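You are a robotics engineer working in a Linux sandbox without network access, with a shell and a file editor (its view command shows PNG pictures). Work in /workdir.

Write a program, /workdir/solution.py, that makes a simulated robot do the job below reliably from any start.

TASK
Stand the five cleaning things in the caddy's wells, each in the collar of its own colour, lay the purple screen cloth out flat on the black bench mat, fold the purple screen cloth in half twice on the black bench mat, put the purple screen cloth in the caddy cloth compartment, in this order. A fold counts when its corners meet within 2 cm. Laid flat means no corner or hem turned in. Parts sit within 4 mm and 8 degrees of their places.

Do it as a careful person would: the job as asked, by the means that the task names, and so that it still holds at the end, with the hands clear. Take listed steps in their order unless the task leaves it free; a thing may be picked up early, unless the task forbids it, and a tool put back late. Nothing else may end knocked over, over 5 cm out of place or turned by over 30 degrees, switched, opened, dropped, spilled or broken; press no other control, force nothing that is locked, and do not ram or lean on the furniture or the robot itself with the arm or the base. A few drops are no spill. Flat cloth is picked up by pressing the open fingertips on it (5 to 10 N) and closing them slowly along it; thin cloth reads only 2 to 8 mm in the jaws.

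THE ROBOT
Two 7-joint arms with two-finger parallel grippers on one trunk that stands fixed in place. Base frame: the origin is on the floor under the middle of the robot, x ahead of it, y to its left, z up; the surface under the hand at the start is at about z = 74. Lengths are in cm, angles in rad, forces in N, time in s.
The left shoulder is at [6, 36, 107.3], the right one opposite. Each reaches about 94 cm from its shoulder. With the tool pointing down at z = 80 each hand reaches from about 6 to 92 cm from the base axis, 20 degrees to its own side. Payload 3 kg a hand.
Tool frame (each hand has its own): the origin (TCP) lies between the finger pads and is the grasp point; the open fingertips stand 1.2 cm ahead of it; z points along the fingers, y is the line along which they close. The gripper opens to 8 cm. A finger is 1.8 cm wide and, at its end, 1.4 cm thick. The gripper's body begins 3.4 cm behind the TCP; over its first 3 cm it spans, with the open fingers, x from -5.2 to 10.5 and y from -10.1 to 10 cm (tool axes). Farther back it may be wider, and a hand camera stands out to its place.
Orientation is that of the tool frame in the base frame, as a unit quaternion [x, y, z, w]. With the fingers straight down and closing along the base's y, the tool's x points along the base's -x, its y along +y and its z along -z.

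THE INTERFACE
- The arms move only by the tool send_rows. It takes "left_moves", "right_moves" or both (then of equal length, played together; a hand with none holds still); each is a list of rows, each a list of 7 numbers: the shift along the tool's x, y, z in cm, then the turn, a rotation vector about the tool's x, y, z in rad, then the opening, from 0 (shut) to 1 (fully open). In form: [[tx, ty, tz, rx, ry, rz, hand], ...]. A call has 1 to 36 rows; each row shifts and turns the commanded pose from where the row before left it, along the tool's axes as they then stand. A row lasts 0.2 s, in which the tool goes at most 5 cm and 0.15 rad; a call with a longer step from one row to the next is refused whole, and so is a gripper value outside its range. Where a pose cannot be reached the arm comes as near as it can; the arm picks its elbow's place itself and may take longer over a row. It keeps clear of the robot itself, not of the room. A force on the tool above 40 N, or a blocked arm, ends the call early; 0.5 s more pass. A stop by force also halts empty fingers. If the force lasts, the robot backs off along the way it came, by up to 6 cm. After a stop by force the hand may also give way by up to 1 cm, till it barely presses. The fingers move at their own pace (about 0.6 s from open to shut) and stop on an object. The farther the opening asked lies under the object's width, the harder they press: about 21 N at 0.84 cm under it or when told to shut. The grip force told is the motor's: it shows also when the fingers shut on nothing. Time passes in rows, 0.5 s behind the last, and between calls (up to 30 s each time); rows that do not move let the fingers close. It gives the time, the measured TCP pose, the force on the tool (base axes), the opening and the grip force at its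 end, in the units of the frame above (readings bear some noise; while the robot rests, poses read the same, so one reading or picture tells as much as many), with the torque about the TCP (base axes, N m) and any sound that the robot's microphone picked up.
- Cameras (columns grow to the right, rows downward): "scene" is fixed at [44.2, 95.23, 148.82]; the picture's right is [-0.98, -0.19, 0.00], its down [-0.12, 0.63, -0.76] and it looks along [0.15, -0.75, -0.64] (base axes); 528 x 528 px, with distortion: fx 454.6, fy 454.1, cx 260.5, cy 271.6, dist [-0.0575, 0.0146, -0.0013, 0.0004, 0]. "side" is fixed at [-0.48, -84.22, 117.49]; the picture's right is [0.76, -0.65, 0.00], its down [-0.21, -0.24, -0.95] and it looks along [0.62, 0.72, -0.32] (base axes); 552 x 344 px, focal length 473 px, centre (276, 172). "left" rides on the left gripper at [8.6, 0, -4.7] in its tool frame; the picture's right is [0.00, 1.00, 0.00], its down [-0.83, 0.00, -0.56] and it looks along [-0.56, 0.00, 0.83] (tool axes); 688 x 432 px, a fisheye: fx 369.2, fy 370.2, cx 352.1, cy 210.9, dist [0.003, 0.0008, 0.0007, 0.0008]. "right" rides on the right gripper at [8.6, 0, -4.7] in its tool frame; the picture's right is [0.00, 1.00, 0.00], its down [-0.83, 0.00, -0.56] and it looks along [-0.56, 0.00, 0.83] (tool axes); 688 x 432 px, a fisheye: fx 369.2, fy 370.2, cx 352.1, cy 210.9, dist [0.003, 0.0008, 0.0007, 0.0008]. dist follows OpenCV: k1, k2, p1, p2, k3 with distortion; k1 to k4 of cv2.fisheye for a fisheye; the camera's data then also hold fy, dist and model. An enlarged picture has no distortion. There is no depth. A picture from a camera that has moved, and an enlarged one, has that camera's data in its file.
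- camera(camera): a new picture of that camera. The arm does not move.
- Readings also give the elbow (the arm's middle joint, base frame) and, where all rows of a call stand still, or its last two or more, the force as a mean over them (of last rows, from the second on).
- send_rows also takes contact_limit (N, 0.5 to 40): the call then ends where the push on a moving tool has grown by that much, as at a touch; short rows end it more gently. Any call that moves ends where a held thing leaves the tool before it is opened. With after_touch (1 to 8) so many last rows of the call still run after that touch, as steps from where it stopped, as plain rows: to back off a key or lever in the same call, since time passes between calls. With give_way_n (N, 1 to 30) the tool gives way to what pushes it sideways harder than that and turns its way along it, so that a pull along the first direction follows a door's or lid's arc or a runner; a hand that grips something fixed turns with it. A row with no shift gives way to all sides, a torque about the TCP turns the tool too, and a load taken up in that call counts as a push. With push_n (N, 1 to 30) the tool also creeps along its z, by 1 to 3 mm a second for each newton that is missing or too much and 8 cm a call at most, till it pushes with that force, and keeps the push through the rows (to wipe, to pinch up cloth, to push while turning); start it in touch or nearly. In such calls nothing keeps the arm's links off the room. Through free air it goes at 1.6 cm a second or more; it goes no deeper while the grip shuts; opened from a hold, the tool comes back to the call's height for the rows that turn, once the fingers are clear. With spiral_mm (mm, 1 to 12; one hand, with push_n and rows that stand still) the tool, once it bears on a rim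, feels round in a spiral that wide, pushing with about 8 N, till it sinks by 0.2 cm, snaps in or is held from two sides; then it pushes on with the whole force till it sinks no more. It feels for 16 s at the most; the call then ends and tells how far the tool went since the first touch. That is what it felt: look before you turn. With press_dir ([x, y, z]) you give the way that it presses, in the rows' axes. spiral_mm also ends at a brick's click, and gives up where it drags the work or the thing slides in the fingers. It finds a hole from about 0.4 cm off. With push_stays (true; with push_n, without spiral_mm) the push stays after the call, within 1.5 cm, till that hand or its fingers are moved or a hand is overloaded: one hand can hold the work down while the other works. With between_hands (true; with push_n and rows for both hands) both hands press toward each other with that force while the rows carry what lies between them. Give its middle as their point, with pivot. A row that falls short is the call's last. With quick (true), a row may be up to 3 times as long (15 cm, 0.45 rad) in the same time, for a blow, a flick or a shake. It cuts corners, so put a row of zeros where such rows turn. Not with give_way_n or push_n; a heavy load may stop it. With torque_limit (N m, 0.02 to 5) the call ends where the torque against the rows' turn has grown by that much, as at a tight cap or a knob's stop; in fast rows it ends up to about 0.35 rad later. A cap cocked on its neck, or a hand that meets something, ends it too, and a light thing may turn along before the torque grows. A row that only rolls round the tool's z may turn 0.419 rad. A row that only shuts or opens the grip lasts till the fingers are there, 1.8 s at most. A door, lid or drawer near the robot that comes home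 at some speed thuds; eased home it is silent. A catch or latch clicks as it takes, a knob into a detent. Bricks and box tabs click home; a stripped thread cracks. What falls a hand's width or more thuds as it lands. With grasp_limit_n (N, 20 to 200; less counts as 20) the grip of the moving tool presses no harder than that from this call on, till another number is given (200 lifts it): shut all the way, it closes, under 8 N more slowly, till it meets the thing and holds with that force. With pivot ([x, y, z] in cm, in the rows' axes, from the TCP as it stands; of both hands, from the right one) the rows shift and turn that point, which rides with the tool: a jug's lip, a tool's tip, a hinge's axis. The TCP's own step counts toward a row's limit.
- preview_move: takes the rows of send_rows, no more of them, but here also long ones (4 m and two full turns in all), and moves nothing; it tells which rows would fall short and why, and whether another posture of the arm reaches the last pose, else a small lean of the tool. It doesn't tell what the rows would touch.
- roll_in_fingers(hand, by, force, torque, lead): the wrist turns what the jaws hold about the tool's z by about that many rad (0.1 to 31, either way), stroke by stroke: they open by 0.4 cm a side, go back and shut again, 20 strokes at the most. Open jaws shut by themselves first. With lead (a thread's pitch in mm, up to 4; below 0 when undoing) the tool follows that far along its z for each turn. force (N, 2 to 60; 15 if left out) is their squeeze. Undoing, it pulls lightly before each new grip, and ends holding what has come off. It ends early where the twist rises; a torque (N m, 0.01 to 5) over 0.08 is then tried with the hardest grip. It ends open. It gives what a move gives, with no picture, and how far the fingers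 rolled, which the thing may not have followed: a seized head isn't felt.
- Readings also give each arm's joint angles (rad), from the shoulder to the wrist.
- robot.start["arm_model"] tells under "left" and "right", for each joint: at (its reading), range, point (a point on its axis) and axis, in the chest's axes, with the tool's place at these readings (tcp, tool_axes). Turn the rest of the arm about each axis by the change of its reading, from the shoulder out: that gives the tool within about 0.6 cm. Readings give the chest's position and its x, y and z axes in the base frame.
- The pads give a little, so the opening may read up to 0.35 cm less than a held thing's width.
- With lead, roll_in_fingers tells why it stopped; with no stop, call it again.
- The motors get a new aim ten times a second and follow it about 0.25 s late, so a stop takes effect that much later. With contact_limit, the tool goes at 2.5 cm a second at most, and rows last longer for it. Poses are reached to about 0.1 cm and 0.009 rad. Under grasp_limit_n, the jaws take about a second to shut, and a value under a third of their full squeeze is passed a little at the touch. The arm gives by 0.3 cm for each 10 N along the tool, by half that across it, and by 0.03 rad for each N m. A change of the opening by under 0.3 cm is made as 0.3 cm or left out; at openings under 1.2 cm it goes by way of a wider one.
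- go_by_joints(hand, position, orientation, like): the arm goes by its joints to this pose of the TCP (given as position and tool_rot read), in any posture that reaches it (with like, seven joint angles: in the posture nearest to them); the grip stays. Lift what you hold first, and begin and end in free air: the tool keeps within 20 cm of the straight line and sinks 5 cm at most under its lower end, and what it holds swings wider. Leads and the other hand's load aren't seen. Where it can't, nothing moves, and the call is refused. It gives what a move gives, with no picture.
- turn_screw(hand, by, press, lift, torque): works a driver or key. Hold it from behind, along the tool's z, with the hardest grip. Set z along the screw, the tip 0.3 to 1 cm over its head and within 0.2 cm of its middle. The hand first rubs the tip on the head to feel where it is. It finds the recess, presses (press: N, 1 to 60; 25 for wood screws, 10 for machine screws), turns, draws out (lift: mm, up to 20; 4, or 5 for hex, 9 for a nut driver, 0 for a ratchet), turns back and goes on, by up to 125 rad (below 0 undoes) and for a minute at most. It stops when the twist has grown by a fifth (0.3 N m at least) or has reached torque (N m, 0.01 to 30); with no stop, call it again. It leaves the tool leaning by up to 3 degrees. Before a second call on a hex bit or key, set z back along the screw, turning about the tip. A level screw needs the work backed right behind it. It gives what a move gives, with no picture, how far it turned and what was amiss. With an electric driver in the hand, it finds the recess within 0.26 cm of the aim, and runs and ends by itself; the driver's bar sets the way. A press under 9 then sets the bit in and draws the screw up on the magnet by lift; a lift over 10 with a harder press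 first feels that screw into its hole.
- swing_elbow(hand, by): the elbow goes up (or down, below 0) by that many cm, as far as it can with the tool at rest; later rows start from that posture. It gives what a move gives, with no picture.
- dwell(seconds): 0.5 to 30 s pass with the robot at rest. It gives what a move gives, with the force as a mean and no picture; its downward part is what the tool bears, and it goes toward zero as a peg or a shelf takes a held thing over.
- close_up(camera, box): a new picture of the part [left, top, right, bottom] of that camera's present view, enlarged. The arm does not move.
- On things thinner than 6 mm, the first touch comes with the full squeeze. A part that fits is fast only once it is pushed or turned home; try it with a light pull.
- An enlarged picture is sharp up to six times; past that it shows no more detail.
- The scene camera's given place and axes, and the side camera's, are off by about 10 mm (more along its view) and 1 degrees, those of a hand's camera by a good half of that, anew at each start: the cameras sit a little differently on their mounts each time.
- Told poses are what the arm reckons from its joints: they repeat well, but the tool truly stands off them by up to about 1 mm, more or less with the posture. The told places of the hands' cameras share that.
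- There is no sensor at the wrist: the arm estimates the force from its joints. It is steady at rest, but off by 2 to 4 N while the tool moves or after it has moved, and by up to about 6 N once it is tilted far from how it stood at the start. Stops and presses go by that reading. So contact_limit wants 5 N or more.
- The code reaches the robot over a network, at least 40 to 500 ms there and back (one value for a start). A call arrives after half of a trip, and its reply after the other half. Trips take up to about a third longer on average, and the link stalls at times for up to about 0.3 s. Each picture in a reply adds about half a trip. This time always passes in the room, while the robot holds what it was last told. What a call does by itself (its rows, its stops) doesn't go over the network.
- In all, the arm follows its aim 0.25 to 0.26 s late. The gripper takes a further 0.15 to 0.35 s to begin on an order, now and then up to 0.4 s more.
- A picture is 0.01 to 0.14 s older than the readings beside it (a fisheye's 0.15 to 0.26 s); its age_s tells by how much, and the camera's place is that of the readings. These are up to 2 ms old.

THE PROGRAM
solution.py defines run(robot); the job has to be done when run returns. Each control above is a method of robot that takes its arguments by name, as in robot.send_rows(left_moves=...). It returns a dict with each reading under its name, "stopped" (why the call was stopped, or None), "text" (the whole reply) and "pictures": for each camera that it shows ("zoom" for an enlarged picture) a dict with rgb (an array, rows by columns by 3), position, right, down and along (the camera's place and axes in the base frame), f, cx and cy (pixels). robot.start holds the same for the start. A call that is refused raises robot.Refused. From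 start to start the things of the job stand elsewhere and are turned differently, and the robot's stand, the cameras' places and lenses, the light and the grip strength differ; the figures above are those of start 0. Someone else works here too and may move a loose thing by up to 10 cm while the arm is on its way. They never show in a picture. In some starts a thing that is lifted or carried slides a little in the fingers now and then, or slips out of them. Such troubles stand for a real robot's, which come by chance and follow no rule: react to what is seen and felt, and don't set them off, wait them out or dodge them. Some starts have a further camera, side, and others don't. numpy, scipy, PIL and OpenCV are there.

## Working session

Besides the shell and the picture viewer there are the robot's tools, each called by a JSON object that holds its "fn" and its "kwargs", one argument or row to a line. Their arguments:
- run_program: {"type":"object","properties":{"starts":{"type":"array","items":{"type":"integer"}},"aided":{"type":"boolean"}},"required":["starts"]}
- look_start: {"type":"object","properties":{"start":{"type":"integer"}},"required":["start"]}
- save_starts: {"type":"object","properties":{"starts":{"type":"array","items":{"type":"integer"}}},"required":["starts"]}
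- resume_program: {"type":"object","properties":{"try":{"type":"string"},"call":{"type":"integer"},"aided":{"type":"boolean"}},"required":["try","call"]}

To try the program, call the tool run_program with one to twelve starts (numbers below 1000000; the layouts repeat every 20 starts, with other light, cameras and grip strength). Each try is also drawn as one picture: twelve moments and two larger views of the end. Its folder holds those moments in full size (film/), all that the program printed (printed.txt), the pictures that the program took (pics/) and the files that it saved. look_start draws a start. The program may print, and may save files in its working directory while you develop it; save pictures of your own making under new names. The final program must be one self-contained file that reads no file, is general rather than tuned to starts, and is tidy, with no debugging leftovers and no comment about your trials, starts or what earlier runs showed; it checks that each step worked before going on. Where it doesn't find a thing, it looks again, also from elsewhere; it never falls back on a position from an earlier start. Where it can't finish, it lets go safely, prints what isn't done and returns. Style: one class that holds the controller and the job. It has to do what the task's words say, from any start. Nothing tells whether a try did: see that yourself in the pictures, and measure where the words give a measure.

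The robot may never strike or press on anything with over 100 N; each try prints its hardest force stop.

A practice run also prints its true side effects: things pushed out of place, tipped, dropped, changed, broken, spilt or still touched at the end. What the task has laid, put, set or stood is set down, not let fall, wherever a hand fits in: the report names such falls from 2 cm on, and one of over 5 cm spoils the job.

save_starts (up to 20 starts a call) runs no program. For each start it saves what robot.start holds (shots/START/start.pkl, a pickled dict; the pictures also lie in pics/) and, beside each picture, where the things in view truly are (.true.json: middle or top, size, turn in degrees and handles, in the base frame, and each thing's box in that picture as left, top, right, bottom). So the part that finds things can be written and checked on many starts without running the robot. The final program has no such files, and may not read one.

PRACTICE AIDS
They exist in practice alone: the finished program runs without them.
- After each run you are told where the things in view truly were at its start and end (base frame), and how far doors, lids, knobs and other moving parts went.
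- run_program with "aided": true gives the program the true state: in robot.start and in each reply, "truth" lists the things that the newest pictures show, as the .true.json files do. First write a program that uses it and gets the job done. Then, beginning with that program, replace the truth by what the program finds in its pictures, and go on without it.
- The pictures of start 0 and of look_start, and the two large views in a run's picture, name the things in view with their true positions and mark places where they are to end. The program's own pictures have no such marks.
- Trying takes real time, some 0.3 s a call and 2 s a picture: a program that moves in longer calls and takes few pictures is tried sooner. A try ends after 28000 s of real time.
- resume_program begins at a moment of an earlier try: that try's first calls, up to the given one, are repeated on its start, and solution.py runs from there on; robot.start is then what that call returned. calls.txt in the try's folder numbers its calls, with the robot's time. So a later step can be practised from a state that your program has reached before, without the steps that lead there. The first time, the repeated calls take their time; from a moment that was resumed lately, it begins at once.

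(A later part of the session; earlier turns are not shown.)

```bash
cd /workdir; cat src/00_head.py src/10_geom.py src/20_motion.py src/30_camera.py
```

```text
"""Stock the screen-care caddy: five things into their wells, then spread, fold and stow the cloth."""
import re
from types import SimpleNamespace

import cv2
import numpy as np
from scipy import ndimage
from scipy.optimize import least_squares
from scipy.spatial.distance import cdist
from scipy.spatial.transform import Rotation

HANDS = ("left", "right")
SIDE = {"left": 1.0, "right": -1.0}
UP = np.array([0.0, 0.0, 1.0])
BENCH = 74.0                      # height of the bench top
TIP = 1.2                         # fingertips ahead of the TCP
MAT = np.array([45.5, 58.0])      # depth and width of the bench mat
FRONT = 25.5                      # from the mat's middle to the bench's front edge
WALL = 31.5                       # from the mat's middle to the wall behind the bench
EDGES = ((0, -1), (0, 1), (1, -1), (1, 1))

COLLAR_TOP = 77.1
WELL_FLOOR = 74.5
WELL_ROW = 9.85                   # from the caddy's middle to its row of wells
CADDY = np.array([25.6, 20.0])
COMPARTMENT = -2.6                # from the caddy's middle to that of its cloth compartment

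# The five things, in the order in which the hand still fits in between them. hue and spread are
# in degrees; shape lists (height, radius) from the foot up and is coloured up to `painted`, above
# which it is light (cap 1) or dark (cap -1); grip is the height at which the left hand, which has to
# fit in between the wells, and the right hand hold the thing, and width its width there; well is the
# place of its well along the row and collar the collar's radius.
THINGS = {
    "green polish jar": SimpleNamespace(
        hue=142, spread=45, pale=0.2, shape=[(0, 1.88), (4.3, 1.88), (5.8, 1.9)],
        heel=0.2, label=(1.6, 3.9), painted=4.4, cap=1, grip=(5.0, 4.0), width=3.8, well=-0.17, collar=2.06),
    "yellow swab tube": SimpleNamespace(
        hue=43, spread=11, pale=0.42, shape=[(0, 1.13), (6.9, 1.13), (8.0, 1.15)],
        heel=0.17, label=(3.5, 5.7), painted=6.8, cap=1, grip=(7.4, 6.0), width=2.3, well=-4.23, collar=1.36),
    "red screen brush": SimpleNamespace(
        hue=1, spread=10, pale=0.42, shape=[(0, 0.92), (5.3, 0.92), (5.6, 0.82), (6.6, 0.82), (8.0, 1.05), (9.0, 0.5)],
        heel=0.17, label=(0, 0), painted=5.68, cap=1, grip=(7.7, 7.7), width=2.1, well=3.61, collar=1.16),
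    "orange dust blower": SimpleNamespace(
        hue=19, spread=8, pale=0.45,
        shape=[(0, 1.32), (3.5, 1.32), (4.6, 1.69), (6.2, 1.69), (7.7, 0.6), (7.75, 0.48), (10.4, 0.22)],
        heel=0.17, label=(0, 0), painted=7.7, cap=-1, grip=(9.2, 9.2), width=0.9, well=-7.76, collar=1.6),
    "blue screen spray": SimpleNamespace(
        hue=221, spread=11, pale=0.45,
        shape=[(0, 1.58), (7.5, 1.58), (8.5, 0.97), (9.7, 0.95), (9.75, 0.63), (11.0, 0.63)],
        heel=0.17, label=(3.2, 5.5), painted=8.47, cap=1, grip=(9.8, 9.8), width=1.9, well=7.39, collar=1.8),
}
CLOTH = 31.4                      # side of the square cloth
CELL = 0.2                        # of the maps of the cloth
CLOTH_STEPS = ("lay the cloth out flat", "fold it in half", "fold it in half again", "put it in its compartment")
PURPLE = SimpleNamespace(hue=279, spread=28, pale=0.2)

# Points inside a gripper's body, its camera and its wrist, in the tool's axes.
HAND_BODY = np.array([[x, y, z] for x in (-2, 2) for y in np.linspace(-8.5, 8.5, 6) for z in (-5, -9)]
                     + [[8.6, 0, -5], [6, 0, -9], [-5, 0, -12], [2, 0, -14], [-2, 0, -19], [2, 0, -19]], float)

Unfinished = RuntimeError           # raised where a step cannot be completed


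class Job:
    """The arm controller, the vision and the steps of the job."""

    def __init__(self, robot):
        self.robot = robot
        self.state = dict(robot.start)
        self.shoulder = {h: np.add(self.state["chest position"], self.state["arm_model"][h]["point"][0]) for h in HANDS}
        self.opening = {h: min(1.0, self.state[h + "_grip_width"] / 8) for h in HANDS}
        self.drift = {h: 0.0 for h in HANDS}
        self.mount = {h: np.zeros(6) for h in HANDS}
        self.balance = {h: np.ones(3) for h in HANDS}
        self.mat = None
        self.caddy = None
        self.seen = {}
        self.last_place = {}
        self.misses = 0
        self.held = None
        self.stocked = []
        self.stage = 0
        self.ways = []
        self.cloth_place = None
        self.heap = np.zeros((0, 3))

    # ------------------------------------------------------------------ geometry

    @staticmethod
    def check(condition, trouble):
        if not condition:
            raise Unfinished(trouble)

    @staticmethod
    def unit(v):
        v = np.asarray(v, float)
        return v / np.maximum(np.linalg.norm(v, axis=-1, keepdims=True), 1e-9)

    @staticmethod
    def heading(degrees):
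        return np.array([np.cos(np.radians(degrees)), np.sin(np.radians(degrees))])

    @staticmethod
    def bearing(v):
        return float(np.degrees(np.arctan2(v[1], v[0])))

    @staticmethod
    def wrap(degrees, period=360.0):
        return (degrees + period / 2) % period - period / 2

    @staticmethod
    def tool(yaw=0.0, pitch=0.0, roll=0.0):
        """Tool axes for a stance. At zero the fingers point down and close along y, with the camera
        on the robot's side; pitch leans the fingers away from the camera, roll leans them along y."""
        turn = Rotation.from_euler("ZYX", [yaw, -pitch, roll], degrees=True).as_matrix()
        return turn @ np.diag([-1.0, 1.0, -1.0])

    @classmethod
    def placed(cls, frame, x, y):
        """Base coordinates of a point given in a level frame (x, y, turn in degrees)."""
        along = cls.heading(frame[2])
        return np.asarray(frame[:2]) + np.multiply.outer(x, along) + np.multiply.outer(y, [-along[1], along[0]])

    def on_mat(self, x, y):
        return self.placed(self.mat, x, y)

    @classmethod
    def within(cls, frame, points, half):
        """Which points lie in a rectangle that reaches half (x, y) to either side of a frame's origin."""
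        local = cls.placed([0, 0, -frame[2]], *(np.asarray(points)[..., :2] - frame[:2]).T)
        return np.all(np.abs(local) < half, axis=-1)

    @staticmethod
    def at_height(points, height):
        points = np.asarray(points, float)[..., :2]
        return np.concatenate([points, np.full_like(points[..., :1], height)], -1)

    # ------------------------------------------------------------------ arms

    def call(self, name, **arguments):
        try:
            reply = getattr(self.robot, name)(**arguments)
        except self.robot.Refused as refusal:
            raise Unfinished(f"the robot refused a call ({refusal})") from refusal
        self.state.update(reply)
        return reply

    def position(self, hand):
        return np.array(self.state[hand + "_position"], float)

    def orientation(self, hand):
        return Rotation.from_quat(self.state[hand + "_tool_rot"]).as_matrix()

    def width(self, hand):
        return float(self.state[hand + "_grip_width"])

    def force(self, hand):
        return np.array(self.state[hand + "_wrist_force"], float)

    def azimuth(self, hand, position):
        return self.bearing(np.asarray(position)[:2] - self.shoulder[hand][:2])

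    def stance(self, hand):
        """The tool's (yaw, pitch, roll), with the yaw counted as far as the wrist is wound."""
        axes = self.orientation(hand) @ np.diag([-1.0, 1.0, -1.0])
        yaw, pitch, roll = Rotation.from_matrix(axes).as_euler("ZYX", degrees=True)
        wound = self.azimuth(hand, self.position(hand)) + SIDE[hand] * np.degrees(self.state[hand + "_joint angles"][6])
        return np.array([wound + self.wrap(yaw - wound), -pitch, roll])

    def easy_yaw(self, hand, position, yaw, period=360.0):
        """The yaw, counted in whole periods, that is nearest to the middle of the wrist's range."""
        middle = self.azimuth(hand, position) - SIDE[hand] * 45
        return middle + self.wrap(yaw - middle, period)

    def reaches(self, hand, position, stance, margin=0.0):
        """Whether the arm is long enough for this pose and its wrist turns that far."""
        along = self.tool(*stance)[:, 2]
        flange = np.asarray(position) - 20.7 * along - self.shoulder[hand]
        ahead = flange @ along
        stretch = np.hypot(ahead, np.linalg.norm(flange - ahead * along) - 8.8)
        wound = SIDE[hand] * (stance[0] - self.azimuth(hand, position))
        return 23.3 < stretch < 70.6 - margin and -195 < wound < 105

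    def track(self, step, turn, paths):
        """Each hand's (position, stance, opening) row by row along waypoints of that form, from where it is.
        None, or an item left out, keeps the former value."""
        tracks = {h: [(self.position(h), self.stance(h), self.opening[h])] for h in HANDS}
        for k in range(max(len(path) for path in paths.values())):
            now, goal, count = {h: tracks[h][-1] for h in HANDS}, {}, 1
            for h in HANDS:
                path = paths.get(h, [(None,)])
                position, stance, opening = (*path[min(k, len(path) - 1)], None, None)[:3]
                goal[h] = (now[h][0] if position is None else np.array(position, float),
                           now[h][1] if stance is None else np.array([*stance, 0.0, 0.0][:3]),
                           now[h][2] if opening is None else float(np.clip(opening, 0, 1)))
                swing = np.abs(goal[h][1] - now[h][1])
                needed = max(np.linalg.norm(goal[h][0] - now[h][0]) / step, np.hypot(swing[1], swing[0] + swing[2]) / turn)
                count = max(count, int(np.ceil(needed - 1e-6)))
            for h in HANDS:
                positions, stances = (np.linspace(now[h][i], goal[h][i], count + 1)[1:] for i in (0, 1))
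                tracks[h] += [(position, stance, goal[h][2]) for position, stance in zip(positions, stances)]
        return tracks

    def move(self, step=3.8, turn=7.0, rest=0, options=None, **paths):
        """Lead one or both hands through waypoints; returns why the arm stopped early, or None."""
        tracks = {h: [(position, self.tool(*stance), opening) for position, stance, opening in track + track[-1:] * rest]
                  for h, track in self.track(step, turn, paths).items()}
        gaps = [cdist(*(position + HAND_BODY @ axes.T for position, axes, _ in poses)).min() for poses in zip(*tracks.values())]
        self.check(min(gaps) > min(6.0, gaps[0] - 0.3), "the hands would have met")
        done, misses = 0, 0
        while done < len(gaps) - 1:
            rows = {h: self.rows(h, tracks[h][done + 1:done + 37]) for h in paths}
            if misses > 4 or any(np.linalg.norm(r[0][:3]) > 4.95 or np.linalg.norm(r[0][3:6]) > 0.149 for r in rows.values()):
                return "out of reach"
            if self.send(rows, **(options or {})):
                return self.state["stopped"]
            short = re.search(r"out of reach.*?row (\d+)", self.state["text"])
            done, misses = done + (int(short[1]) if short else 36), misses + bool(short)
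        for hand in [] if options else paths:
            self.raise_elbow(hand)
        return None

    def rows(self, hand, poses):
        """The rows that take a hand from where it is through poses (position, axes, opening)."""
        starts = [(self.position(hand), self.orientation(hand)), *poses]
        return [[*((position - start[0]) @ start[1]).tolist(), *Rotation.from_matrix(start[1].T @ axes).as_rotvec().tolist(), opening]
                for start, (position, axes, opening) in zip(starts, poses)]

    def send(self, rows, **options):
        """Play rows for one or both hands; returns why they were stopped, or None."""
        self.opening.update({h: r[-1][6] for h, r in rows.items()})
        return self.call("send_rows", **{h + "_moves": r for h, r in rows.items()}, **options)["stopped"]

    def go(self, hand, position, stance=None, opening=None, **how):
        return self.move(**{hand: [(position, stance, opening)]}, **how)

    def arrived(self, hand, position, stance, within):
        off = Rotation.from_matrix(self.orientation(hand).T @ self.tool(*stance)).magnitude()
        return np.linalg.norm(self.position(hand) - position) < within and off < 0.005 + within / 10

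    def settle(self, hand, position, stance):
        """Close the last millimetres to a pose; returns whether the arm got there."""
        for _ in range(3):
            if not self.arrived(hand, position, stance, 0.07):
                self.go(hand, position, stance, step=1.0)
        return self.arrived(hand, position, stance, 0.2)

    def travel(self, hand, position, stance, opening=None, level=92.0):
        """Go to a pose by a way that stays above everything on the bench."""
        here = self.position(hand)
        level = max(min(here[2], position[2]), min(level, max(here[2], position[2])), 89.0)
        path = [(self.at_height(here, level),)] if here[2] < level - 0.5 else []
        path += [(self.at_height(position, max(level, position[2])), stance, opening)]
        path += [(position,)] if position[2] < level - 1e-6 else []
        return self.move(rest=1, **{hand: path})

    def repose(self, name, **arguments):
        """Ask for a change of posture, which the robot may refuse; returns whether it was made."""
        try:
            return not self.call(name, **arguments)["stopped"]
        except Unfinished:
            return False

    def raise_elbow(self, hand):
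        """Swing the elbow back up where it has drifted aside."""
        drift = abs(self.state[hand + "_joint angles"][2])
        if drift > max(0.5, self.drift[hand] + 0.25) and self.position(hand)[2] > 77.0:
            self.repose("swing_elbow", hand=hand, by=10.0)
            self.drift[hand] = abs(self.state[hand + "_joint angles"][2])
        self.drift[hand] = min(self.drift[hand], drift)

    def twist(self, hand):
        """How far the upper arm or the forearm is rolled out of the arm's plain posture."""
        angles = np.abs(self.state[hand + "_joint angles"])
        return max(angles[2], 0.7 * angles[4])

    def park(self, hand, opening=1.0):
        """Take a hand up and aside, and give its arm the plain posture."""
        place = np.array([max(self.mat[0] - 22, 42), SIDE[hand] * 40, 104.0])
        if np.linalg.norm(self.position(hand) - place) > 2:
            self.travel(hand, place, (0, 0), opening)
        if self.twist(hand) > 0.35:
            self.repose("go_by_joints", hand=hand, position=place.tolist(), orientation=[0.0, 1.0, 0.0, 0.0],
                        like=[0.0, -0.35, 0.0, 2.5, 0.0, 1.0, 0.0])

    def use(self, hand):
        """Get an empty hand ready for work, with the other one out of its way."""
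        self.park(HANDS[hand == "left"])
        if self.twist(hand) > 1.1:
            self.park(hand)
    # ------------------------------------------------------------------ cameras

    def view(self, camera, picture):
        axes = Rotation.from_matrix(np.array([picture["right"], picture["down"], picture["along"]]).T).as_matrix()
        return SimpleNamespace(
            camera=camera, rgb=np.asarray(picture["rgb"]), origin=np.array(picture["position"], float), axes=axes,
            focal=np.array([picture["f"], picture.get("fy", picture["f"])], float),
            centre=np.array([picture["cx"], picture["cy"]], float),
            gap=self.state.get(camera + "_grip_width"), model=picture.get("model"), dist=np.array(picture.get("dist", [0.0] * 5), float))

    def look(self, camera):
        return self.view(camera, self.call("camera", camera=camera)["pictures"][camera])

    def camera_pose(self, view, mount=None):
        """Place and axes of a view's camera, with the error of its mount taken out."""
        mount = self.mount.get(view.camera, np.zeros(6)) if mount is None else mount
        return view.origin + view.axes @ mount[:3], view.axes @ Rotation.from_rotvec(mount[3:]).as_matrix()

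    def project(self, view, points, mount=None):
        origin, axes = self.camera_pose(view, mount)
        local = (np.asarray(points, float) - origin) @ axes
        off_axis = np.maximum(np.hypot(local[..., 0], local[..., 1]), 1e-9)
        if view.model == "fisheye":
            angle = np.arctan2(off_axis, local[..., 2])
            radius = angle * np.polyval([*view.dist[3::-1], 1.0], angle ** 2)
        else:
            radius = np.minimum(off_axis / np.maximum(local[..., 2], 1e-3), 3.0)
            radius = radius * np.polyval([view.dist[1], view.dist[0], 1.0], radius ** 2)
        return local[..., :2] * (radius / off_axis)[..., None] * view.focal + view.centre

    def rays(self, view, pixels):
        flat = (np.asarray(pixels, float) - view.centre) / view.focal
        radius = np.maximum(np.linalg.norm(flat, axis=-1), 1e-9)
        terms = view.dist[3::-1] if view.model == "fisheye" else view.dist[1::-1]
        true = radius
        for _ in range(5):
            true = radius / np.polyval([*terms, 1.0], true ** 2)
        angle = true if view.model == "fisheye" else np.arctan(true)
        local = np.concatenate([flat * (np.sin(angle) / radius)[..., None], np.cos(angle)[..., None]], -1)
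        return local @ self.camera_pose(view)[1].T

    def on_level(self, view, pixels, height=BENCH):
        """Where the pixels' rays meet a level plane."""
        origin, rays = self.camera_pose(view)[0], self.rays(view, pixels)
        return origin + rays * ((height - origin[2]) / np.minimum(rays[..., 2:], -1e-3))

    @staticmethod
    def in_picture(view, pixels, margin=2):
        size = np.array(view.rgb.shape[1::-1])
        return np.all((pixels >= margin) & (pixels <= size - 1 - margin), axis=-1)

    @staticmethod
    def sample(image, pixels):
        pixels = np.asarray(pixels, float)
        return ndimage.map_coordinates(image, [pixels[..., 1], pixels[..., 0]], order=1, mode="nearest")

    def clear_of_fingers(self, view, pixels):
        """Pixels that lie in the picture and outside the part of it that the fingers may fill."""
        across, down = np.moveaxis((pixels - view.centre) / view.focal, -1, 0)
        beyond = np.abs(across) - np.arctan(view.gap / 20) + 0.1
        fingers = (down > 0.34 - 0.0175 * view.gap) & (beyond > 0) & (beyond < 0.55)
        return self.in_picture(view, pixels) & ~fingers

    def from_above(self, view, image, low, high, cell, height=BENCH):
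        """The image as a map of a level plane (rows along x, columns along y) and the part of it seen."""
        x, y = np.meshgrid(np.arange(low[0], high[0], cell), np.arange(low[1], high[1], cell), indexing="ij")
        pixels = self.project(view, np.stack([x, y, np.full_like(x, height)], -1)).astype(np.float32)
        return cv2.remap(image, pixels, None, cv2.INTER_LINEAR), self.clear_of_fingers(view, pixels)

    @staticmethod
    def grey(view):
        return view.rgb.astype(np.float32).mean(axis=2)

    # ------------------------------------------------------------------ the mat and the cameras' mounts

    def find_mat(self, views):
        """Middle and turn of the dark rectangle with a light border; also how well it matches."""
        low, high, cell = np.array([15.0, -70.0]), np.array([115.0, 70.0]), 0.5
        total = count = 0.0
        for view in views:
            level, seen = self.from_above(view, np.log(self.grey(view) + 10), low, high, cell)
            total, count = total + level * seen, count + seen
        seen = (count > 0).astype(np.float32)
        level = (total / np.maximum(count, 1)).astype(np.float32)
        best = (-np.inf, None)
        span = np.arange(-76, 77) * cell
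        for turn in range(-12, 13, 3):
            along = self.heading(turn)
            local = [np.add.outer(span * along[0], span * along[1]), np.add.outer(-span * along[1], span * along[0])]
            score = 0.0
            for axis, sign in EDGES:
                beyond = sign * local[axis] - MAT[axis] / 2
                beside = np.abs(local[1 - axis]) < MAT[1 - axis] / 2
                means, shares = [], []
                for middle in (1.2, -1.2):
                    band = ((np.abs(beyond - middle) < 1.1) & beside).astype(np.float32)
                    share, light = (cv2.filter2D(m, -1, band / band.sum(), borderType=cv2.BORDER_CONSTANT)
                                    for m in (seen, level))
                    means.append(light / np.maximum(share, 1e-3))
                    shares.append(np.clip(3 * share, 0, 1))
                score = score + np.minimum(*shares) * (np.tanh(1.5 * (means[0] - means[1])) - 0.25)
            cell_index = np.unravel_index(score.argmax(), score.shape)
            if score[cell_index] > best[0]:
                best = (score[cell_index], np.array([*(low + np.array(cell_index) * cell), turn]))
        return best[1], best[0]

    def mat_edges(self, view, reach):
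        """Pixels on the mat's outline, found within reach (cm) of where it is expected, and their edges."""
        grey = cv2.GaussianBlur(self.grey(view), (0, 0), 0.8)
        found, edges = [], []
        for edge, (axis, sign) in enumerate(EDGES):
            local = np.zeros((2, 50, 41))
            local[axis] = sign * (MAT[axis] / 2 + np.linspace(-reach, reach, 41))
            local[1 - axis] = np.linspace(-1, 1, 50)[:, None] * (MAT[1 - axis] / 2 - 2)
            pixels = self.project(view, np.dstack([self.on_mat(*local), np.full((50, 41), BENCH)]))
            for line, profile in zip(pixels, self.sample(grey, pixels)):
                dark, light = profile[:5].mean(), profile[-5:].mean()
                rising = np.flatnonzero(np.diff((profile > (dark + light) / 2).astype(int)))
                if len(rising) == 1 and light > 1.5 * dark and self.clear_of_fingers(view, line).all():
                    k = rising[0]
                    share = ((dark + light) / 2 - profile[k]) / (profile[k + 1] - profile[k])
                    found.append(line[k] + share * (line[k + 1] - line[k]))
                    edges.append(edge)
        return np.reshape(found, (-1, 2)), np.array(edges, int)

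    def fit_mounts(self, views):
        """Fit the mat's place and both cameras' mounts to the mat's outline in all views."""
        prior = np.array([0.5, 0.5, 0.5, 0.012, 0.012, 0.012] * 2)

        def misfit(values):
            self.mat = values[:3]
            self.mount = {"left": values[4:10], "right": values[10:16]}
            along = self.heading(self.mat[2])
            normals = np.array([-along, along, [along[1], -along[0]], [-along[1], along[0]]])
            parts = [values[4:] / prior * 0.3]
            for view, (pixels, edges) in zip(views, outlines):
                points = self.on_level(view, pixels)
                beyond = np.sum((points[:, :2] - self.mat[:2]) * normals[edges], 1) - MAT[edges // 2] / 2 - values[3]
                parts.append(beyond * 300 / np.linalg.norm(points - view.origin, axis=1))
            return np.concatenate(parts)

        values = np.concatenate([self.mat, [0.0], self.mount["left"], self.mount["right"]])
        for reach in (2.5, 1.2, 0.8):
            outlines = [self.mat_edges(view, reach) for view in views]
            values = least_squares(misfit, values, loss="soft_l1", x_scale=np.r_[1, 1, 1, 1, prior]).x
        errors = misfit(values)[12:]
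        return float(np.median(np.abs(errors))) if len(errors) > 100 else np.inf

    def survey(self):
        """Find the mat, then calibrate both hand cameras on its outline from several poses."""
        for x, y, z, pitch in ((52, 20, 108, -15), (46, 22, 118, -8), (58, 26, 116, -15)):
            self.move(rest=1, **{h: [([x, SIDE[h] * y, z], (0, pitch), 1.0)] for h in HANDS})
            views = [self.look(h) for h in HANDS]
            self.mat, match = self.find_mat(views)
            if match > 1.0 and self.fit_mounts(views) < 0.6:
                break
        else:
            raise Unfinished("the bench mat was not found")
        for x, y, z, yaw, pitch in ((-14, 22, 95, 45, -20), (-12, 20, 93, -50, -25), (-14, 23, 92, 0, -45),
                                    (-8, 22, 97, -10, 10)):
            self.move(rest=1, **{h: [([*self.on_mat(x, SIDE[h] * y), z], (SIDE[h] * yaw, pitch))]
                                 for h in HANDS})
            views += [self.look(h) for h in HANDS]
        if self.fit_mounts(views) > 0.6:
            raise Unfinished("the hand cameras could not be calibrated")
        grid = self.at_height(self.on_mat(*np.meshgrid(np.linspace(-20, 20, 30), np.linspace(-26, 26, 30))), BENCH)
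        for view in views[:2]:
            pixels = self.project(view, grid)
            columns, rows = pixels[self.clear_of_fingers(view, pixels)].astype(int).T
            neutral = np.median(view.rgb[rows, columns], axis=0)
            self.balance[view.camera] = neutral.mean() / neutral
        return views
```

```bash
cd /workdir; cat src/60_clothsee.py src/70_cloth.py
```

```text
    # ------------------------------------------------------------------ seeing the cloth

    def cloth_shape(self, view):
        """The cloth's outline on the bench, counter-clockwise and evenly spaced, or None."""
        low = self.on_mat(-32, -62)
        mask, seen = self.from_above(view, self.coloured(view, PURPLE).astype(np.float32), low, low + [64, 130], CELL, BENCH + 0.1)
        mask = ndimage.binary_opening(ndimage.binary_closing(seen & (mask > 0.5), iterations=2))
        contours, _ = cv2.findContours(mask.astype(np.uint8), cv2.RETR_EXTERNAL, cv2.CHAIN_APPROX_NONE)
        contour = max(contours, key=cv2.contourArea, default=None)
        if contour is None or cv2.contourArea(contour) * CELL ** 2 < 6:
            return None
        cells = contour[:, 0, ::-1]
        points = ndimage.gaussian_filter1d(low + cells * CELL, 1.2, axis=0, mode="wrap")
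        if cv2.contourArea(points.astype(np.float32), oriented=True) < 0:
            points, cells = points[::-1], cells[::-1]
        sure = ~ndimage.binary_dilation(~seen, iterations=3)[tuple(cells.T)]
        run = np.r_[0, np.cumsum(np.linalg.norm(np.diff(points, axis=0), axis=1))]
        even = np.arange(0, run[-1], CELL)
        points = np.column_stack([np.interp(even, run, column) for column in points.T])
        shape = SimpleNamespace(view=view, points=points, sure=np.interp(even, run, sure) > 0.99,
                                area=cv2.contourArea(contour) * CELL ** 2, middle=low + np.argwhere(mask).mean(0) * CELL)
        shape.corners = self.corners(shape)
        return shape

    def corners(self, shape):
        """The outline's pointed places, each with its two edges and how far it is from a flat right angle."""
        points, reach = shape.points, int(2.5 / CELL)
        before, after = points - np.roll(points, reach, 0), np.roll(points, -reach, 0) - points
        turn = np.degrees(np.arctan2(before[:, 0] * after[:, 1] - before[:, 1] * after[:, 0], np.sum(before * after, 1)))
        found = []
        for k in np.flatnonzero((turn == ndimage.maximum_filter1d(turn, 2 * reach, mode="wrap")) & (turn > 35)):
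            arcs = [(k + way * np.arange(int(0.7 / CELL), int(4.5 / CELL))) % len(points) for way in (1, -1)]
            if not shape.sure[np.r_[k, arcs[0][:12], arcs[1][:12]]].all():
                continue
            middles = np.array([points[arc].mean(0) for arc in arcs])
            edges = np.array([np.linalg.svd(points[arc] - middle)[2][0] for arc, middle in zip(arcs, middles)])
            edges *= np.sign(np.sum(edges * (middles - points[k]), 1))[:, None]
            normals = edges[:, ::-1] * [-1, 1]
            angle = np.degrees(np.arccos(np.clip(edges[0] @ edges[1], -1, 1)))
            if not 15 < angle < 150:
                continue
            tip = np.linalg.solve(normals, np.sum(normals * middles, 1))
            waviness = max(np.std((points[arc] - middle) @ normal) for arc, middle, normal in zip(arcs, middles, normals))
            blunt = np.linalg.norm(points - tip, axis=1).min()
            found.append(SimpleNamespace(tip=tip if blunt < 0.6 else points[k], edges=edges, inward=self.unit(edges.sum(0)),
                                         angle=angle, index=k, flaw=abs(angle - 88) / 20 + waviness / 0.15 + blunt / 0.6))
        return found

    def rectangle(self, shape):
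        """The least rectangle round an outline: its size and how much of it is filled; also the four
        points where the cloth's hems would meet, and how far the outline stays from each of them."""
        box = cv2.boxPoints(cv2.minAreaRect(shape.points.astype(np.float32))).astype(float)
        ends = box[np.argsort(box @ self.heading(self.mat[2]))].reshape(2, 2, 2)
        corners = np.array([end[np.argsort(-end[:, 1])] for end in ends])
        depth, width = corners[1, 0] - corners[0, 0], corners[0, 0] - corners[0, 1]
        size = np.linalg.norm([depth, width], axis=1)
        tips = []
        for corner in corners.reshape(4, 2):
            ways = self.unit([depth, width])
            ways *= np.sign(ways @ (box.mean(0) - corner))[:, None]
            local = (shape.points - corner) @ ways.T
            hems = [local[(np.abs(local[:, 1 - k] - 5.5) < 2) & (local[:, k] < size[k] / 2), k] for k in (0, 1)]
            tips.append(corner + [np.median(hem) if len(hem) else 0.0 for hem in hems] @ ways)
        return SimpleNamespace(tips=np.array(tips), size=size, inward=self.unit(depth), leftward=self.unit(width),
                               middle=box.mean(0), filled=shape.area / size.prod(), shape=shape,
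                               gaps=cdist(tips, shape.points).min(1))

    def side(self, box, way):
        """The middle of that side of a rectangle's cloth which faces a way."""
        offsets = box.shape.points - box.middle
        return box.middle + way * np.median((offsets @ way)[(np.abs(offsets @ [-way[1], way[0]]) < 3.5) & (offsets @ way > 0)])

    def form(self, box, slack=0.0):
        """1, 2 or 3 where a rectangle is the cloth laid flat, neatly folded once or neatly folded twice; else 0."""
        for form, size, over, filled, gap in ((1, (CLOTH, CLOTH), 3.2, 0.945, 1.1),
                                              (2, (CLOTH / 2, CLOTH), 2.4, 0.935, 1.2),
                                              (3, (CLOTH / 2, CLOTH / 2), 2.55, 0.9, (1.8, 1.8, 2.6, 1.8))):
            excess = box.size - size
            if (-0.5 < excess.min() and excess.sum() < over + slack and box.filled > filled - slack / 100
                    and np.all(box.gaps - slack < gap)):
                return form
        return 0

    def waviness(self, box, way):
        """How far the side of a folded packet that faces a way strays from a straight line."""
        along, out = np.transpose((box.shape.points - box.middle) @ np.transpose([[-way[1], way[0]], way]))
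        side = (np.abs(along) < 6.3) & (out > 0)
        return np.ptp(out[side] - np.polyval(np.polyfit(along[side], out[side], 1), along[side]))

    def shading(self, view, origin, ways, spans, blur):
        """How steeply the cloth's shading changes, as it does at ridges and hems, on a grid along two ways."""
        steps = np.stack(np.meshgrid(*(np.arange(*span, 0.25) for span in spans)), -1)
        pixels = self.project(view, self.at_height(origin + steps @ ways, BENCH + 0.1))
        shade = np.log(self.sample(cv2.GaussianBlur(self.grey(view), (0, 0), blur), pixels) + 5)
        return steps, np.hypot(*np.gradient(shade, 0.25))

    def neat(self, box, slack):
        """Whether a packet on the mat shows no stray corner at its hems and no ridge that would draw one in."""
        _, slopes = self.shading(box.shape.view, box.middle, np.array([box.inward, box.leftward]), ((-6.5, 4.5), (-5.0, 6.0)), 2.9)
        return self.waviness(box, -box.inward) < 0.42 + slack / 2 and np.percentile(slopes, 98) < 0.17 + slack / 8

    def hems(self, view, point, inward):
        """Where the lower and the upper hem of the folded cloth lie, measured inward from a point. The lower one
        is the cloth's outline; the upper one shows as a thin dark line, and is NaN where it does not."""
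        depth, across = np.arange(-2.0, 5.5, 0.04), np.linspace(-0.8, 0.8, 15)
        pixels = self.project(view, self.at_height(self.placed([*point, self.bearing(inward)], *np.meshgrid(depth, across)), BENCH + 0.1))
        tint = self.sample(self.tint(view, PURPLE), pixels).mean(0)
        lower = depth[np.argmax(tint > 0.3 * np.percentile(tint, 80))]
        groove = ndimage.gaussian_filter(np.log(self.sample(self.grey(view), pixels) + 5), (0.7, 1.8), order=(0, 2))
        lines = depth[np.argmax(groove * (np.abs(depth - lower - 2.1) < 1.8), axis=1)]
        upper = np.median(lines)
        return lower, upper if np.mean(np.abs(lines - upper) < 0.3) > 0.6 else np.nan

    def trailing(self, shape, direction):
        """The well formed corner that lies farthest in a direction, or else the outline's farthest point."""
        tip = shape.points[np.argmax(shape.points @ direction)]
        inward = self.bearing(shape.points[np.linalg.norm(shape.points - tip, axis=1) < 6].mean(0) - tip)
        blunt = SimpleNamespace(tip=tip, edges=self.heading(inward + np.array([-45, 45])).T, angle=90, flaw=3.5)
        corners = [c for c in shape.corners if c.tip @ direction > tip @ direction - 4 and c.angle < 125]
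        return max([*corners, blunt], key=lambda c: c.tip @ direction - 2 * c.flaw)

    def roughness(self, view, corner):
        """How much the shading shows of folds or other layers just inside a corner."""
        steps, slopes = self.shading(view, corner.tip, corner.edges, [(0.8, 6.5)] * 2, 1.0)
        return np.percentile(slopes[steps.sum(-1) < 8], 90)

    def best_corner(self, shape):
        """The corner that lies flattest and freest of those which the right hand can take, or None."""
        rated = [(c.flaw + self.roughness(shape.view, c) / 0.15, c) for c in shape.corners if self.can_take("right", c, 1)]
        return min((option for option in rated if option[0] < 3.3), key=lambda option: option[0], default=(0, None))[1]

    def hem_ends(self, shape):
        """Two clean corners with a whole hem between them, the one for the left hand first, or None. A cloth
        that lies nearly flat is rather taken so that it turns over, which brings up what is tucked under it."""
        options = []
        for a, b in ((a, b) for a in shape.corners for b in shape.corners if max(a.flaw, b.flaw) < 2.0):
            way, line = self.unit(a.tip - b.tip), self.bearing(a.tip - b.tip)
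            hem = int(np.argmax(a.edges @ -way))
            if (-2.4 < np.linalg.norm(a.tip - b.tip) - CLOTH < 1.5 and min(a.edges[hem] @ -way, b.edges[1 - hem] @ way) > 0.95
                    and -25 < line < 140 and self.can_take("left", a, hem) and self.can_take("right", b, 1 - hem)):
                options.append((a.flaw + b.flaw + abs(line - 90) / 60 + 1.5 * (hem != (shape.area > 900)), (a, b)))
        return min(options, key=lambda option: option[0], default=(0, None))[1]

    # ------------------------------------------------------------------ handling the cloth

    def spot(self, depth, across=0.0, height=BENCH):
        """A point at a depth from the bench's front edge, across from the lane that both hands reach well."""
        return self.at_height(self.on_mat(depth - FRONT, np.clip(-self.mat[1] - 2, -8.0, 4.0) + across), height)

    def leaning(self, yaw, lean, toward):
        """The stance at a yaw in which the fingers lean toward a bearing."""
        return (yaw, *(lean * self.heading(toward - yaw)))

    def pose_at(self, hand, position, yaw):
        """A position with the stance at this yaw that leans least and still reaches it."""
        stances = [self.leaning(yaw, lean, self.azimuth(hand, position)) for lean in (0, 4, -4, 8, -8, 12, -12, 16, 20)]
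        return np.array(position, float), next((s for s in stances if self.reaches(hand, position, s, 0.7)), stances[0])

    def can_take(self, hand, corner, hem):
        """Whether a corner lies on the bench where a hand, in line with one of its hems, gets both fingertips onto it."""
        point = self.at_height(corner.tip + 3 * corner.inward, BENCH + 2)
        position, stance = self.pose_at(hand, point, self.easy_yaw(hand, point, self.bearing(corner.edges[hem])))
        return corner.tip[0] > self.spot(0.5)[0] and self.reaches(hand, position, stance, 0.7) and abs(stance[2]) < 5

    def overlook(self, hand, point, height=40.0):
        """The cloth's outline, seen from nearly straight above a point, or None."""
        for pitch in (-25, -15, -5, 5, 15):
            sight = self.heading(pitch + 27)
            eye = self.at_height(point, BENCH) + height * np.array([-sight[1], 0, sight[0]])
            position = eye - self.tool(0, pitch) @ [8.6, 0, -4.7]
            if self.reaches(hand, position, (0, pitch), 1.0):
                break
        self.travel(hand, position, (0, pitch), 0.2)
        return self.cloth_shape(self.look(hand))

    def find_cloth(self, height=46.0):
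        """The cloth's outline, looked for first where it was left and then all over the bench."""
        for place in (self.cloth_place, self.spot(21), self.on_mat(-3, -41), self.on_mat(-3, 35)):
            shape = None
            for _ in range(0 if place is None else 3):
                hand = "left" if place[1] > self.spot(21, 6)[1] else "right"
                self.use(hand)
                shape = self.overlook(hand, place, height)
                if not shape or shape.sure.mean() > 0.99:
                    break
                place, height = shape.middle, 46.0
            if shape:
                self.cloth_place = shape.middle
                return shape
        raise Unfinished("the cloth was not found")

    def has_cloth(self, *hands):
        return all(0.07 < self.width(hand) < 1.5 and self.opening[hand] == 0 for hand in hands)

    def apart(self):
        return float(np.linalg.norm(self.position("left") - self.position("right")))

    def hover(self, poses, gap):
        """Bring one or both hands over their poses; two of them turn before they come near each other."""
        if len(poses) == 2:
            self.move(**{h: [(self.at_height(p, 92.0) + [0, SIDE[h] * max(17 - abs(p[1] - self.spot(0)[1]), 0), 0], s, gap / 8)]
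                         for h, (p, s) in poses.items()})
        self.move(**{h: [(self.at_height(p, 89.0), s, gap / 8)] for h, (p, s) in poses.items()})

    def touch(self, poses, gap, force):
        """Set the fingertips of one or both hands, gap apart, down on the cloth."""
        self.move(step=2.0, **{h: [(self.at_height(p, BENCH + 4.8), s, gap / 8)] for h, (p, s) in poses.items()})
        self.check(all(self.arrived(h, self.at_height(p, BENCH + 4.8), s, 0.6) for h, (p, s) in poses.items()),
                   "a hand did not reach the cloth")
        self.move(step=0.8, options={"contact_limit": 8}, **{h: [(self.at_height(p, BENCH + TIP + 0.65),)] for h, (p, _) in poses.items()})
        self.send({h: [[0.0] * 6 + [gap / 8]] * 2 for h in poses}, push_n=force)

    def gather(self, hands, gap, end, force, toward=(0.0, 0.0)):
        """Close the pressed fingertips slowly from gap to end; the finger on the side `toward` stays in place."""
        for _ in range(3):
            gaps = np.r_[gap, np.arange(gap - 0.4, max(end, 1.3), -0.4), [g for g in (0.9, 0.45) if end < g < gap], [end] * 4]
            ways = {h: self.at_height(toward, 0.0) @ self.orientation(h) / 2 for h in hands}
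            rows = {h: [[*(ways[h] * shut).tolist(), 0.0, 0.0, 0.0, g / 8] for g, shut in zip(gaps, -np.diff(np.r_[gap, gaps]))]
                    for h in hands}
            if not self.send(rows, push_n=force):
                return
            gap = max(end, *(self.width(h) for h in hands))

    def pinch(self, poses, gap, force=7, toward=(0.0, 0.0)):
        """Pinch up the cloth with one or both hands; returns whether they hold it."""
        self.touch(poses, gap, force)
        self.gather(poses, gap, 0.0, force, toward)
        self.move(step=0.6, rest=1, **{h: [(self.position(h) + 1.2 * UP, None, 0.0)] for h in poses})
        if self.has_cloth(*poses):
            return True
        self.release(*poses)
        return False

    def lift_off(self, *hands):
        self.move(step=2.0, **{h: [(self.at_height(self.position(h), max(89.0, self.position(h)[2])),)] for h in hands})

    def release(self, *hands, gap=4.0):
        """Open the fingers where they are and lift them off."""
        self.move(rest=3, **{h: [(None, None, gap / 8)] for h in hands})
        self.lift_off(*hands)

    def take(self, hand, corner, hem, along=1.3, across=3.2, gap=4.0):
        """Pinch the cloth at a corner, a little along one of its hems, closing along the other."""
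        for attempt in range(3):
            yaw = self.easy_yaw(hand, corner.tip, self.bearing(corner.edges[hem]))
            if not -185 < SIDE[hand] * (yaw - self.azimuth(hand, corner.tip)) < 95:
                yaw -= 180 * np.sign(yaw)
            self.travel(hand, *self.pose_at(hand, self.at_height(corner.tip, 89.0), yaw), 0.2)
            shape = self.cloth_shape(self.look(hand))
            self.check(shape and cdist([corner.tip], shape.points).min() < 2.0, "the cloth's corner was not where it had been seen")
            corner = min((c for c in shape.corners if np.linalg.norm(c.tip - corner.tip) < 2.5), key=lambda c: c.flaw, default=corner)
            yaw += self.wrap(self.bearing(corner.edges[hem]) - yaw, 180)
            point = corner.tip + (along + 0.3 * attempt) * corner.edges[hem] + (across + 0.5 * attempt) * corner.edges[1 - hem]
            if self.pinch({hand: self.pose_at(hand, self.at_height(point, BENCH + 2), yaw)}, gap + 0.8 * attempt):
                return
        raise Unfinished("the cloth's corner could not be pinched")

    def tow(self, step=2.5, **paths):
        """Lead the held cloth along a path for each hand."""
        self.check(not self.move(step=step, rest=1, **paths) and self.has_cloth(*paths), "the cloth was lost on the way")

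    def lead(self, hand, points, yaw, step=2.5):
        """Lead the cloth with one hand through points given as (depth, across, height)."""
        self.tow(step, **{hand: [self.pose_at(hand, self.spot(*point), yaw) for point in points]})

    def lead_both(self, points, apart, yaws=(-90, 90), step=2.5):
        """The same with both hands side by side; the points are for the middle between them."""
        self.tow(step, **{hand: [self.pose_at(hand, self.spot(depth, across + SIDE[hand] * apart / 2, height), yaw)
                                 for depth, across, height in points] for hand, yaw in zip(HANDS, yaws)})

    def pause(self):
        """Let the hanging cloth come to rest."""
        self.call("dwell", seconds=1.5)

    def stretch(self, most):
        """Draw the hands apart until the cloth between them is taut; returns how far apart they are."""
        self.go("left", self.position("left") + [0, max(most - self.apart(), 0.1), 0], step=0.25, options={"contact_limit": 5})
        return self.apart()

    def let_down(self):
        """Lower whatever cloth the hands still hold onto the mat, let go, and take the hands away."""
        hands = [hand for hand in HANDS if self.has_cloth(hand)]
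        if hands:
            middle = np.mean([self.position(hand) for hand in hands], axis=0)
            if middle[2] > 80 or middle[0] < self.spot(3)[0]:
                goal = self.spot(18, 0, 78.5)
                shifts = [self.at_height(goal, max(middle[2], 86.0)) - middle, goal - middle]
                self.move(step=2.5, **{hand: [(self.position(hand) + shift,) for shift in shifts] for hand in hands})
                self.cloth_place = goal[:2]
            self.release(*hands)
        self.part()

    def part(self):
        """Lift both hands and take them to their own sides."""
        self.lift_off(*HANDS)
        if self.apart() < 34:
            self.move(**{h: [(self.position(h) + [0, SIDE[h] * 14, 3],)] for h in HANDS})

    # ------------------------------------------------------------------ laying the cloth out

    def toss(self, shape, attempt):
        """Take the cloth up at one place and trail it out on the mat, so that the corner farthest from there lies
        free. Returns that corner."""
        reach = shape.points - shape.middle
        farthest = np.argmax(np.linalg.norm(reach, axis=1)) + attempt * len(reach) // 4
        point = shape.middle + reach[farthest % len(reach)] * (0.55 if attempt and self.within(self.mat, shape.middle, MAT / 2) else 0.0)
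        hand = "right" if self.reaches("right", self.at_height(point, BENCH + TIP), (0, 0), 0.5) else "left"
        self.use(hand)
        pose = self.pose_at(hand, self.at_height(point, BENCH + 3.5), 0)
        self.travel(hand, self.at_height(pose[0], 90.0), pose[1], 0.75)
        self.go(hand, pose[0], step=1.0, options={"contact_limit": 6})
        self.move(rest=3, **{hand: [(None, None, 0.0)]})
        self.check(self.has_cloth(hand) or self.pinch({hand: pose}, 5.0), "the cloth could not be taken up")
        self.cloth_place = self.spot(19, -6)[:2]
        start = -34 if hand == "right" else -10
        self.tow(3.0, **{hand: [self.pose_at(hand, point, 0) for point in (self.at_height(pose[0], 112.0), self.spot(19, start, 114.0))]})
        self.pause()
        self.lead(hand, [(19, start, 106.0), (19, 5, 80.0), (19, 11, 78.0)], 0, 3.0)
        self.release(hand)
        self.use("right")
        return self.free_corner("right", self.spot(21, -10), -90)

    def free_corner(self, hand, point, way):
        shape = self.overlook(hand, point)
        self.check(shape, "the cloth was not where it had been laid")
        return self.trailing(shape, self.heading(way))

    def hold_across(self, first):
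        """Get two opposite corners into the hands: trailed by one, the cloth shows the other at its end."""
        self.use("right")
        self.take("right", first, 1)
        self.cloth_place = self.spot(17, -16)[:2]
        across = self.position("right")[1] - self.spot(0)[1]
        self.lead("right", [(19, across / 2, 100.0), (17, 7, 121.0)], 135, 3.5)
        self.pause()
        self.lead("right", [(17, 7, 118.5), (17, -2, 114.5), (17, -12, 109.0), (17, -35, 83.0), (17, -42, 77.5)], 135, 3.0)
        corner = self.free_corner("left", self.spot(17, -6), 90)
        self.check(np.linalg.norm(corner.tip - self.position("right")[:2]) > 33.0, "the opposite corner did not lie free")
        self.take("left", corner, 1, 1.5, 6.5)

    def hold_along(self):
        """Trail the cloth by its diagonal, which shows a third corner, and move the left hand to that one."""
        yaws = (self.stance("left")[0] + self.wrap(-45 - self.stance("left")[0], 180), 135)
        near = max(4.0, 36.0 - self.spot(0)[0])
        self.cloth_place = self.spot(near + 18)[:2]
        self.lead_both([(17, -10, 96.0), (near + 4, -1, 103.0)], np.clip(self.apart() - 4, 24, 28), yaws, 3.0)
        apart = self.stretch(40.0) - 1.2
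        self.check(apart > 31.0, "the cloth was not held by opposite corners")
        self.pause()
        self.lead_both([(near + depth, -1, height) for depth, height in ((0, 102.0), (0, 98.5), (6, 95.5), (11, 91.5), (23, 80.0), (27, 78.0))],
                       apart, yaws)
        self.release("left")
        self.go("right", None, self.leaning(135, 24, 80))
        corner = self.free_corner("left", self.spot(near + 14), 195)
        hem = self.position("right")[:2] - corner.tip
        self.check(21 < np.linalg.norm(hem) < 32, "no neighbouring corner lay free")
        self.take("left", corner, int(np.argmax(corner.edges @ hem)))

    def take_hem(self, ends):
        """Take two neighbouring corners, one in each hand, and turn the hem between them across the bench."""
        self.use("right")
        for hand, corner, other in (("right", ends[1], ends[0]), ("left", ends[0], ends[1])):
            self.take(hand, corner, int(np.argmax(corner.edges @ (other.tip - corner.tip))))
        line, middle = self.bearing(ends[0].tip - ends[1].tip), (self.position("left") + self.position("right")) / 2
        middles = np.linspace(self.at_height(middle, 92.0), self.spot(22, 0, 98.0), 6)
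        self.tow_pair([self.pair(middle, turned, 25.0, 0, (12, 12)) for middle, turned in zip(middles, np.linspace(line, 90, 6))], 2.5)

    def lay(self):
        """Lay the cloth down toward the robot. Where enough of it lies on the mat, the hem that was held
        is let go over the bench's edge, where it unfolds."""
        self.cloth_place = self.spot(19)[:2]
        self.lead_both([(22, 0, 98.0), (20, 0, 109.0)], np.clip(self.apart() - 2, 21, 22), step=3.0)
        apart = self.stretch(28.5) - 0.7
        self.check(apart > 22.0, "the cloth was not held by the ends of a hem")
        self.pause()
        self.lead_both([(34, 0, 109.0), (34, 0, 105.5), (27, 0, 102.0), (21, 0, 97.5), (6, 0, 82.0)], apart, step=2.0)
        view = self.look("left")
        band = [self.spot(depth, across) for depth in (17, 18, 19) for across in range(-9, 10)]
        self.check(np.mean(self.sample(self.coloured(view, PURPLE), self.project(view, band))) > 0.7, "the cloth did not hang open")
        self.lead_both([(5, 0, 81.0), (-3, 0, 77.5)], apart, step=2.0)
        self.release(*HANDS)
        self.use("right")
        shape = self.overlook("right", self.spot(15), 42.0)
        self.check(shape, "the cloth was not where it had been laid")
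        self.draw_back(self.rectangle(shape))

    def draw_back(self, box):
        """Press on the cloth's far side and slide it back from the bench's edge onto the mat, which smooths it."""
        points = ndimage.gaussian_filter1d(box.shape.points, 2, axis=0, mode="wrap")
        places = {h: points[np.argmax(points @ [1.0, SIDE[h]])] - [2.4, SIDE[h] * 2.8] for h in HANDS}
        spread = places["left"] - places["right"]
        if spread[1] < 22.5 or abs(spread[0]) > 8:
            far = np.median(points[points[:, 0] > points[:, 0].max() - 2], axis=0)
            places = {"left" if far[1] > self.spot(0)[1] else "right": far + 4 * self.unit(box.shape.middle - far)}
            self.use(*places)
        poses = {h: self.pose_at(h, self.at_height(place, BENCH + 2), -SIDE[h] * 30) for h, place in places.items()}
        self.hover(poses, 0.0)
        self.touch(poses, 0.0, 6.5)
        goals = {h: self.pose_at(h, [self.spot(35.0)[0], *self.position(h)[1:]], -SIDE[h] * 30) for h in poses}
        self.move(step=0.7, rest=1, options={"push_n": 6.5}, **{h: [goal] for h, goal in goals.items()})
        self.part()
        self.cloth_place = self.spot(22)[:2]

    def smooth(self, box):
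        """Brush the corners that are curled in outward with a shut fingertip."""
        for tip in box.tips[box.gaps > 0.75]:
            hand, out = "left" if tip[1] > box.middle[1] else "right", self.unit(tip - box.middle)
            yaw = self.wrap(self.bearing(out) + SIDE[hand] * 20, 180) - SIDE[hand] * 20
            end, stance = self.pose_at(hand, self.at_height(tip, BENCH + TIP + 0.4), yaw)
            start = end - 7.0 * self.at_height(out, 0.0)
            self.use(hand)
            self.travel(hand, start + 3 * UP, stance, 0.0)
            self.move(step=0.4, rest=2, options={"contact_limit": 8}, **{hand: [(start,), (end,)]})
            self.lift_off(hand)
```

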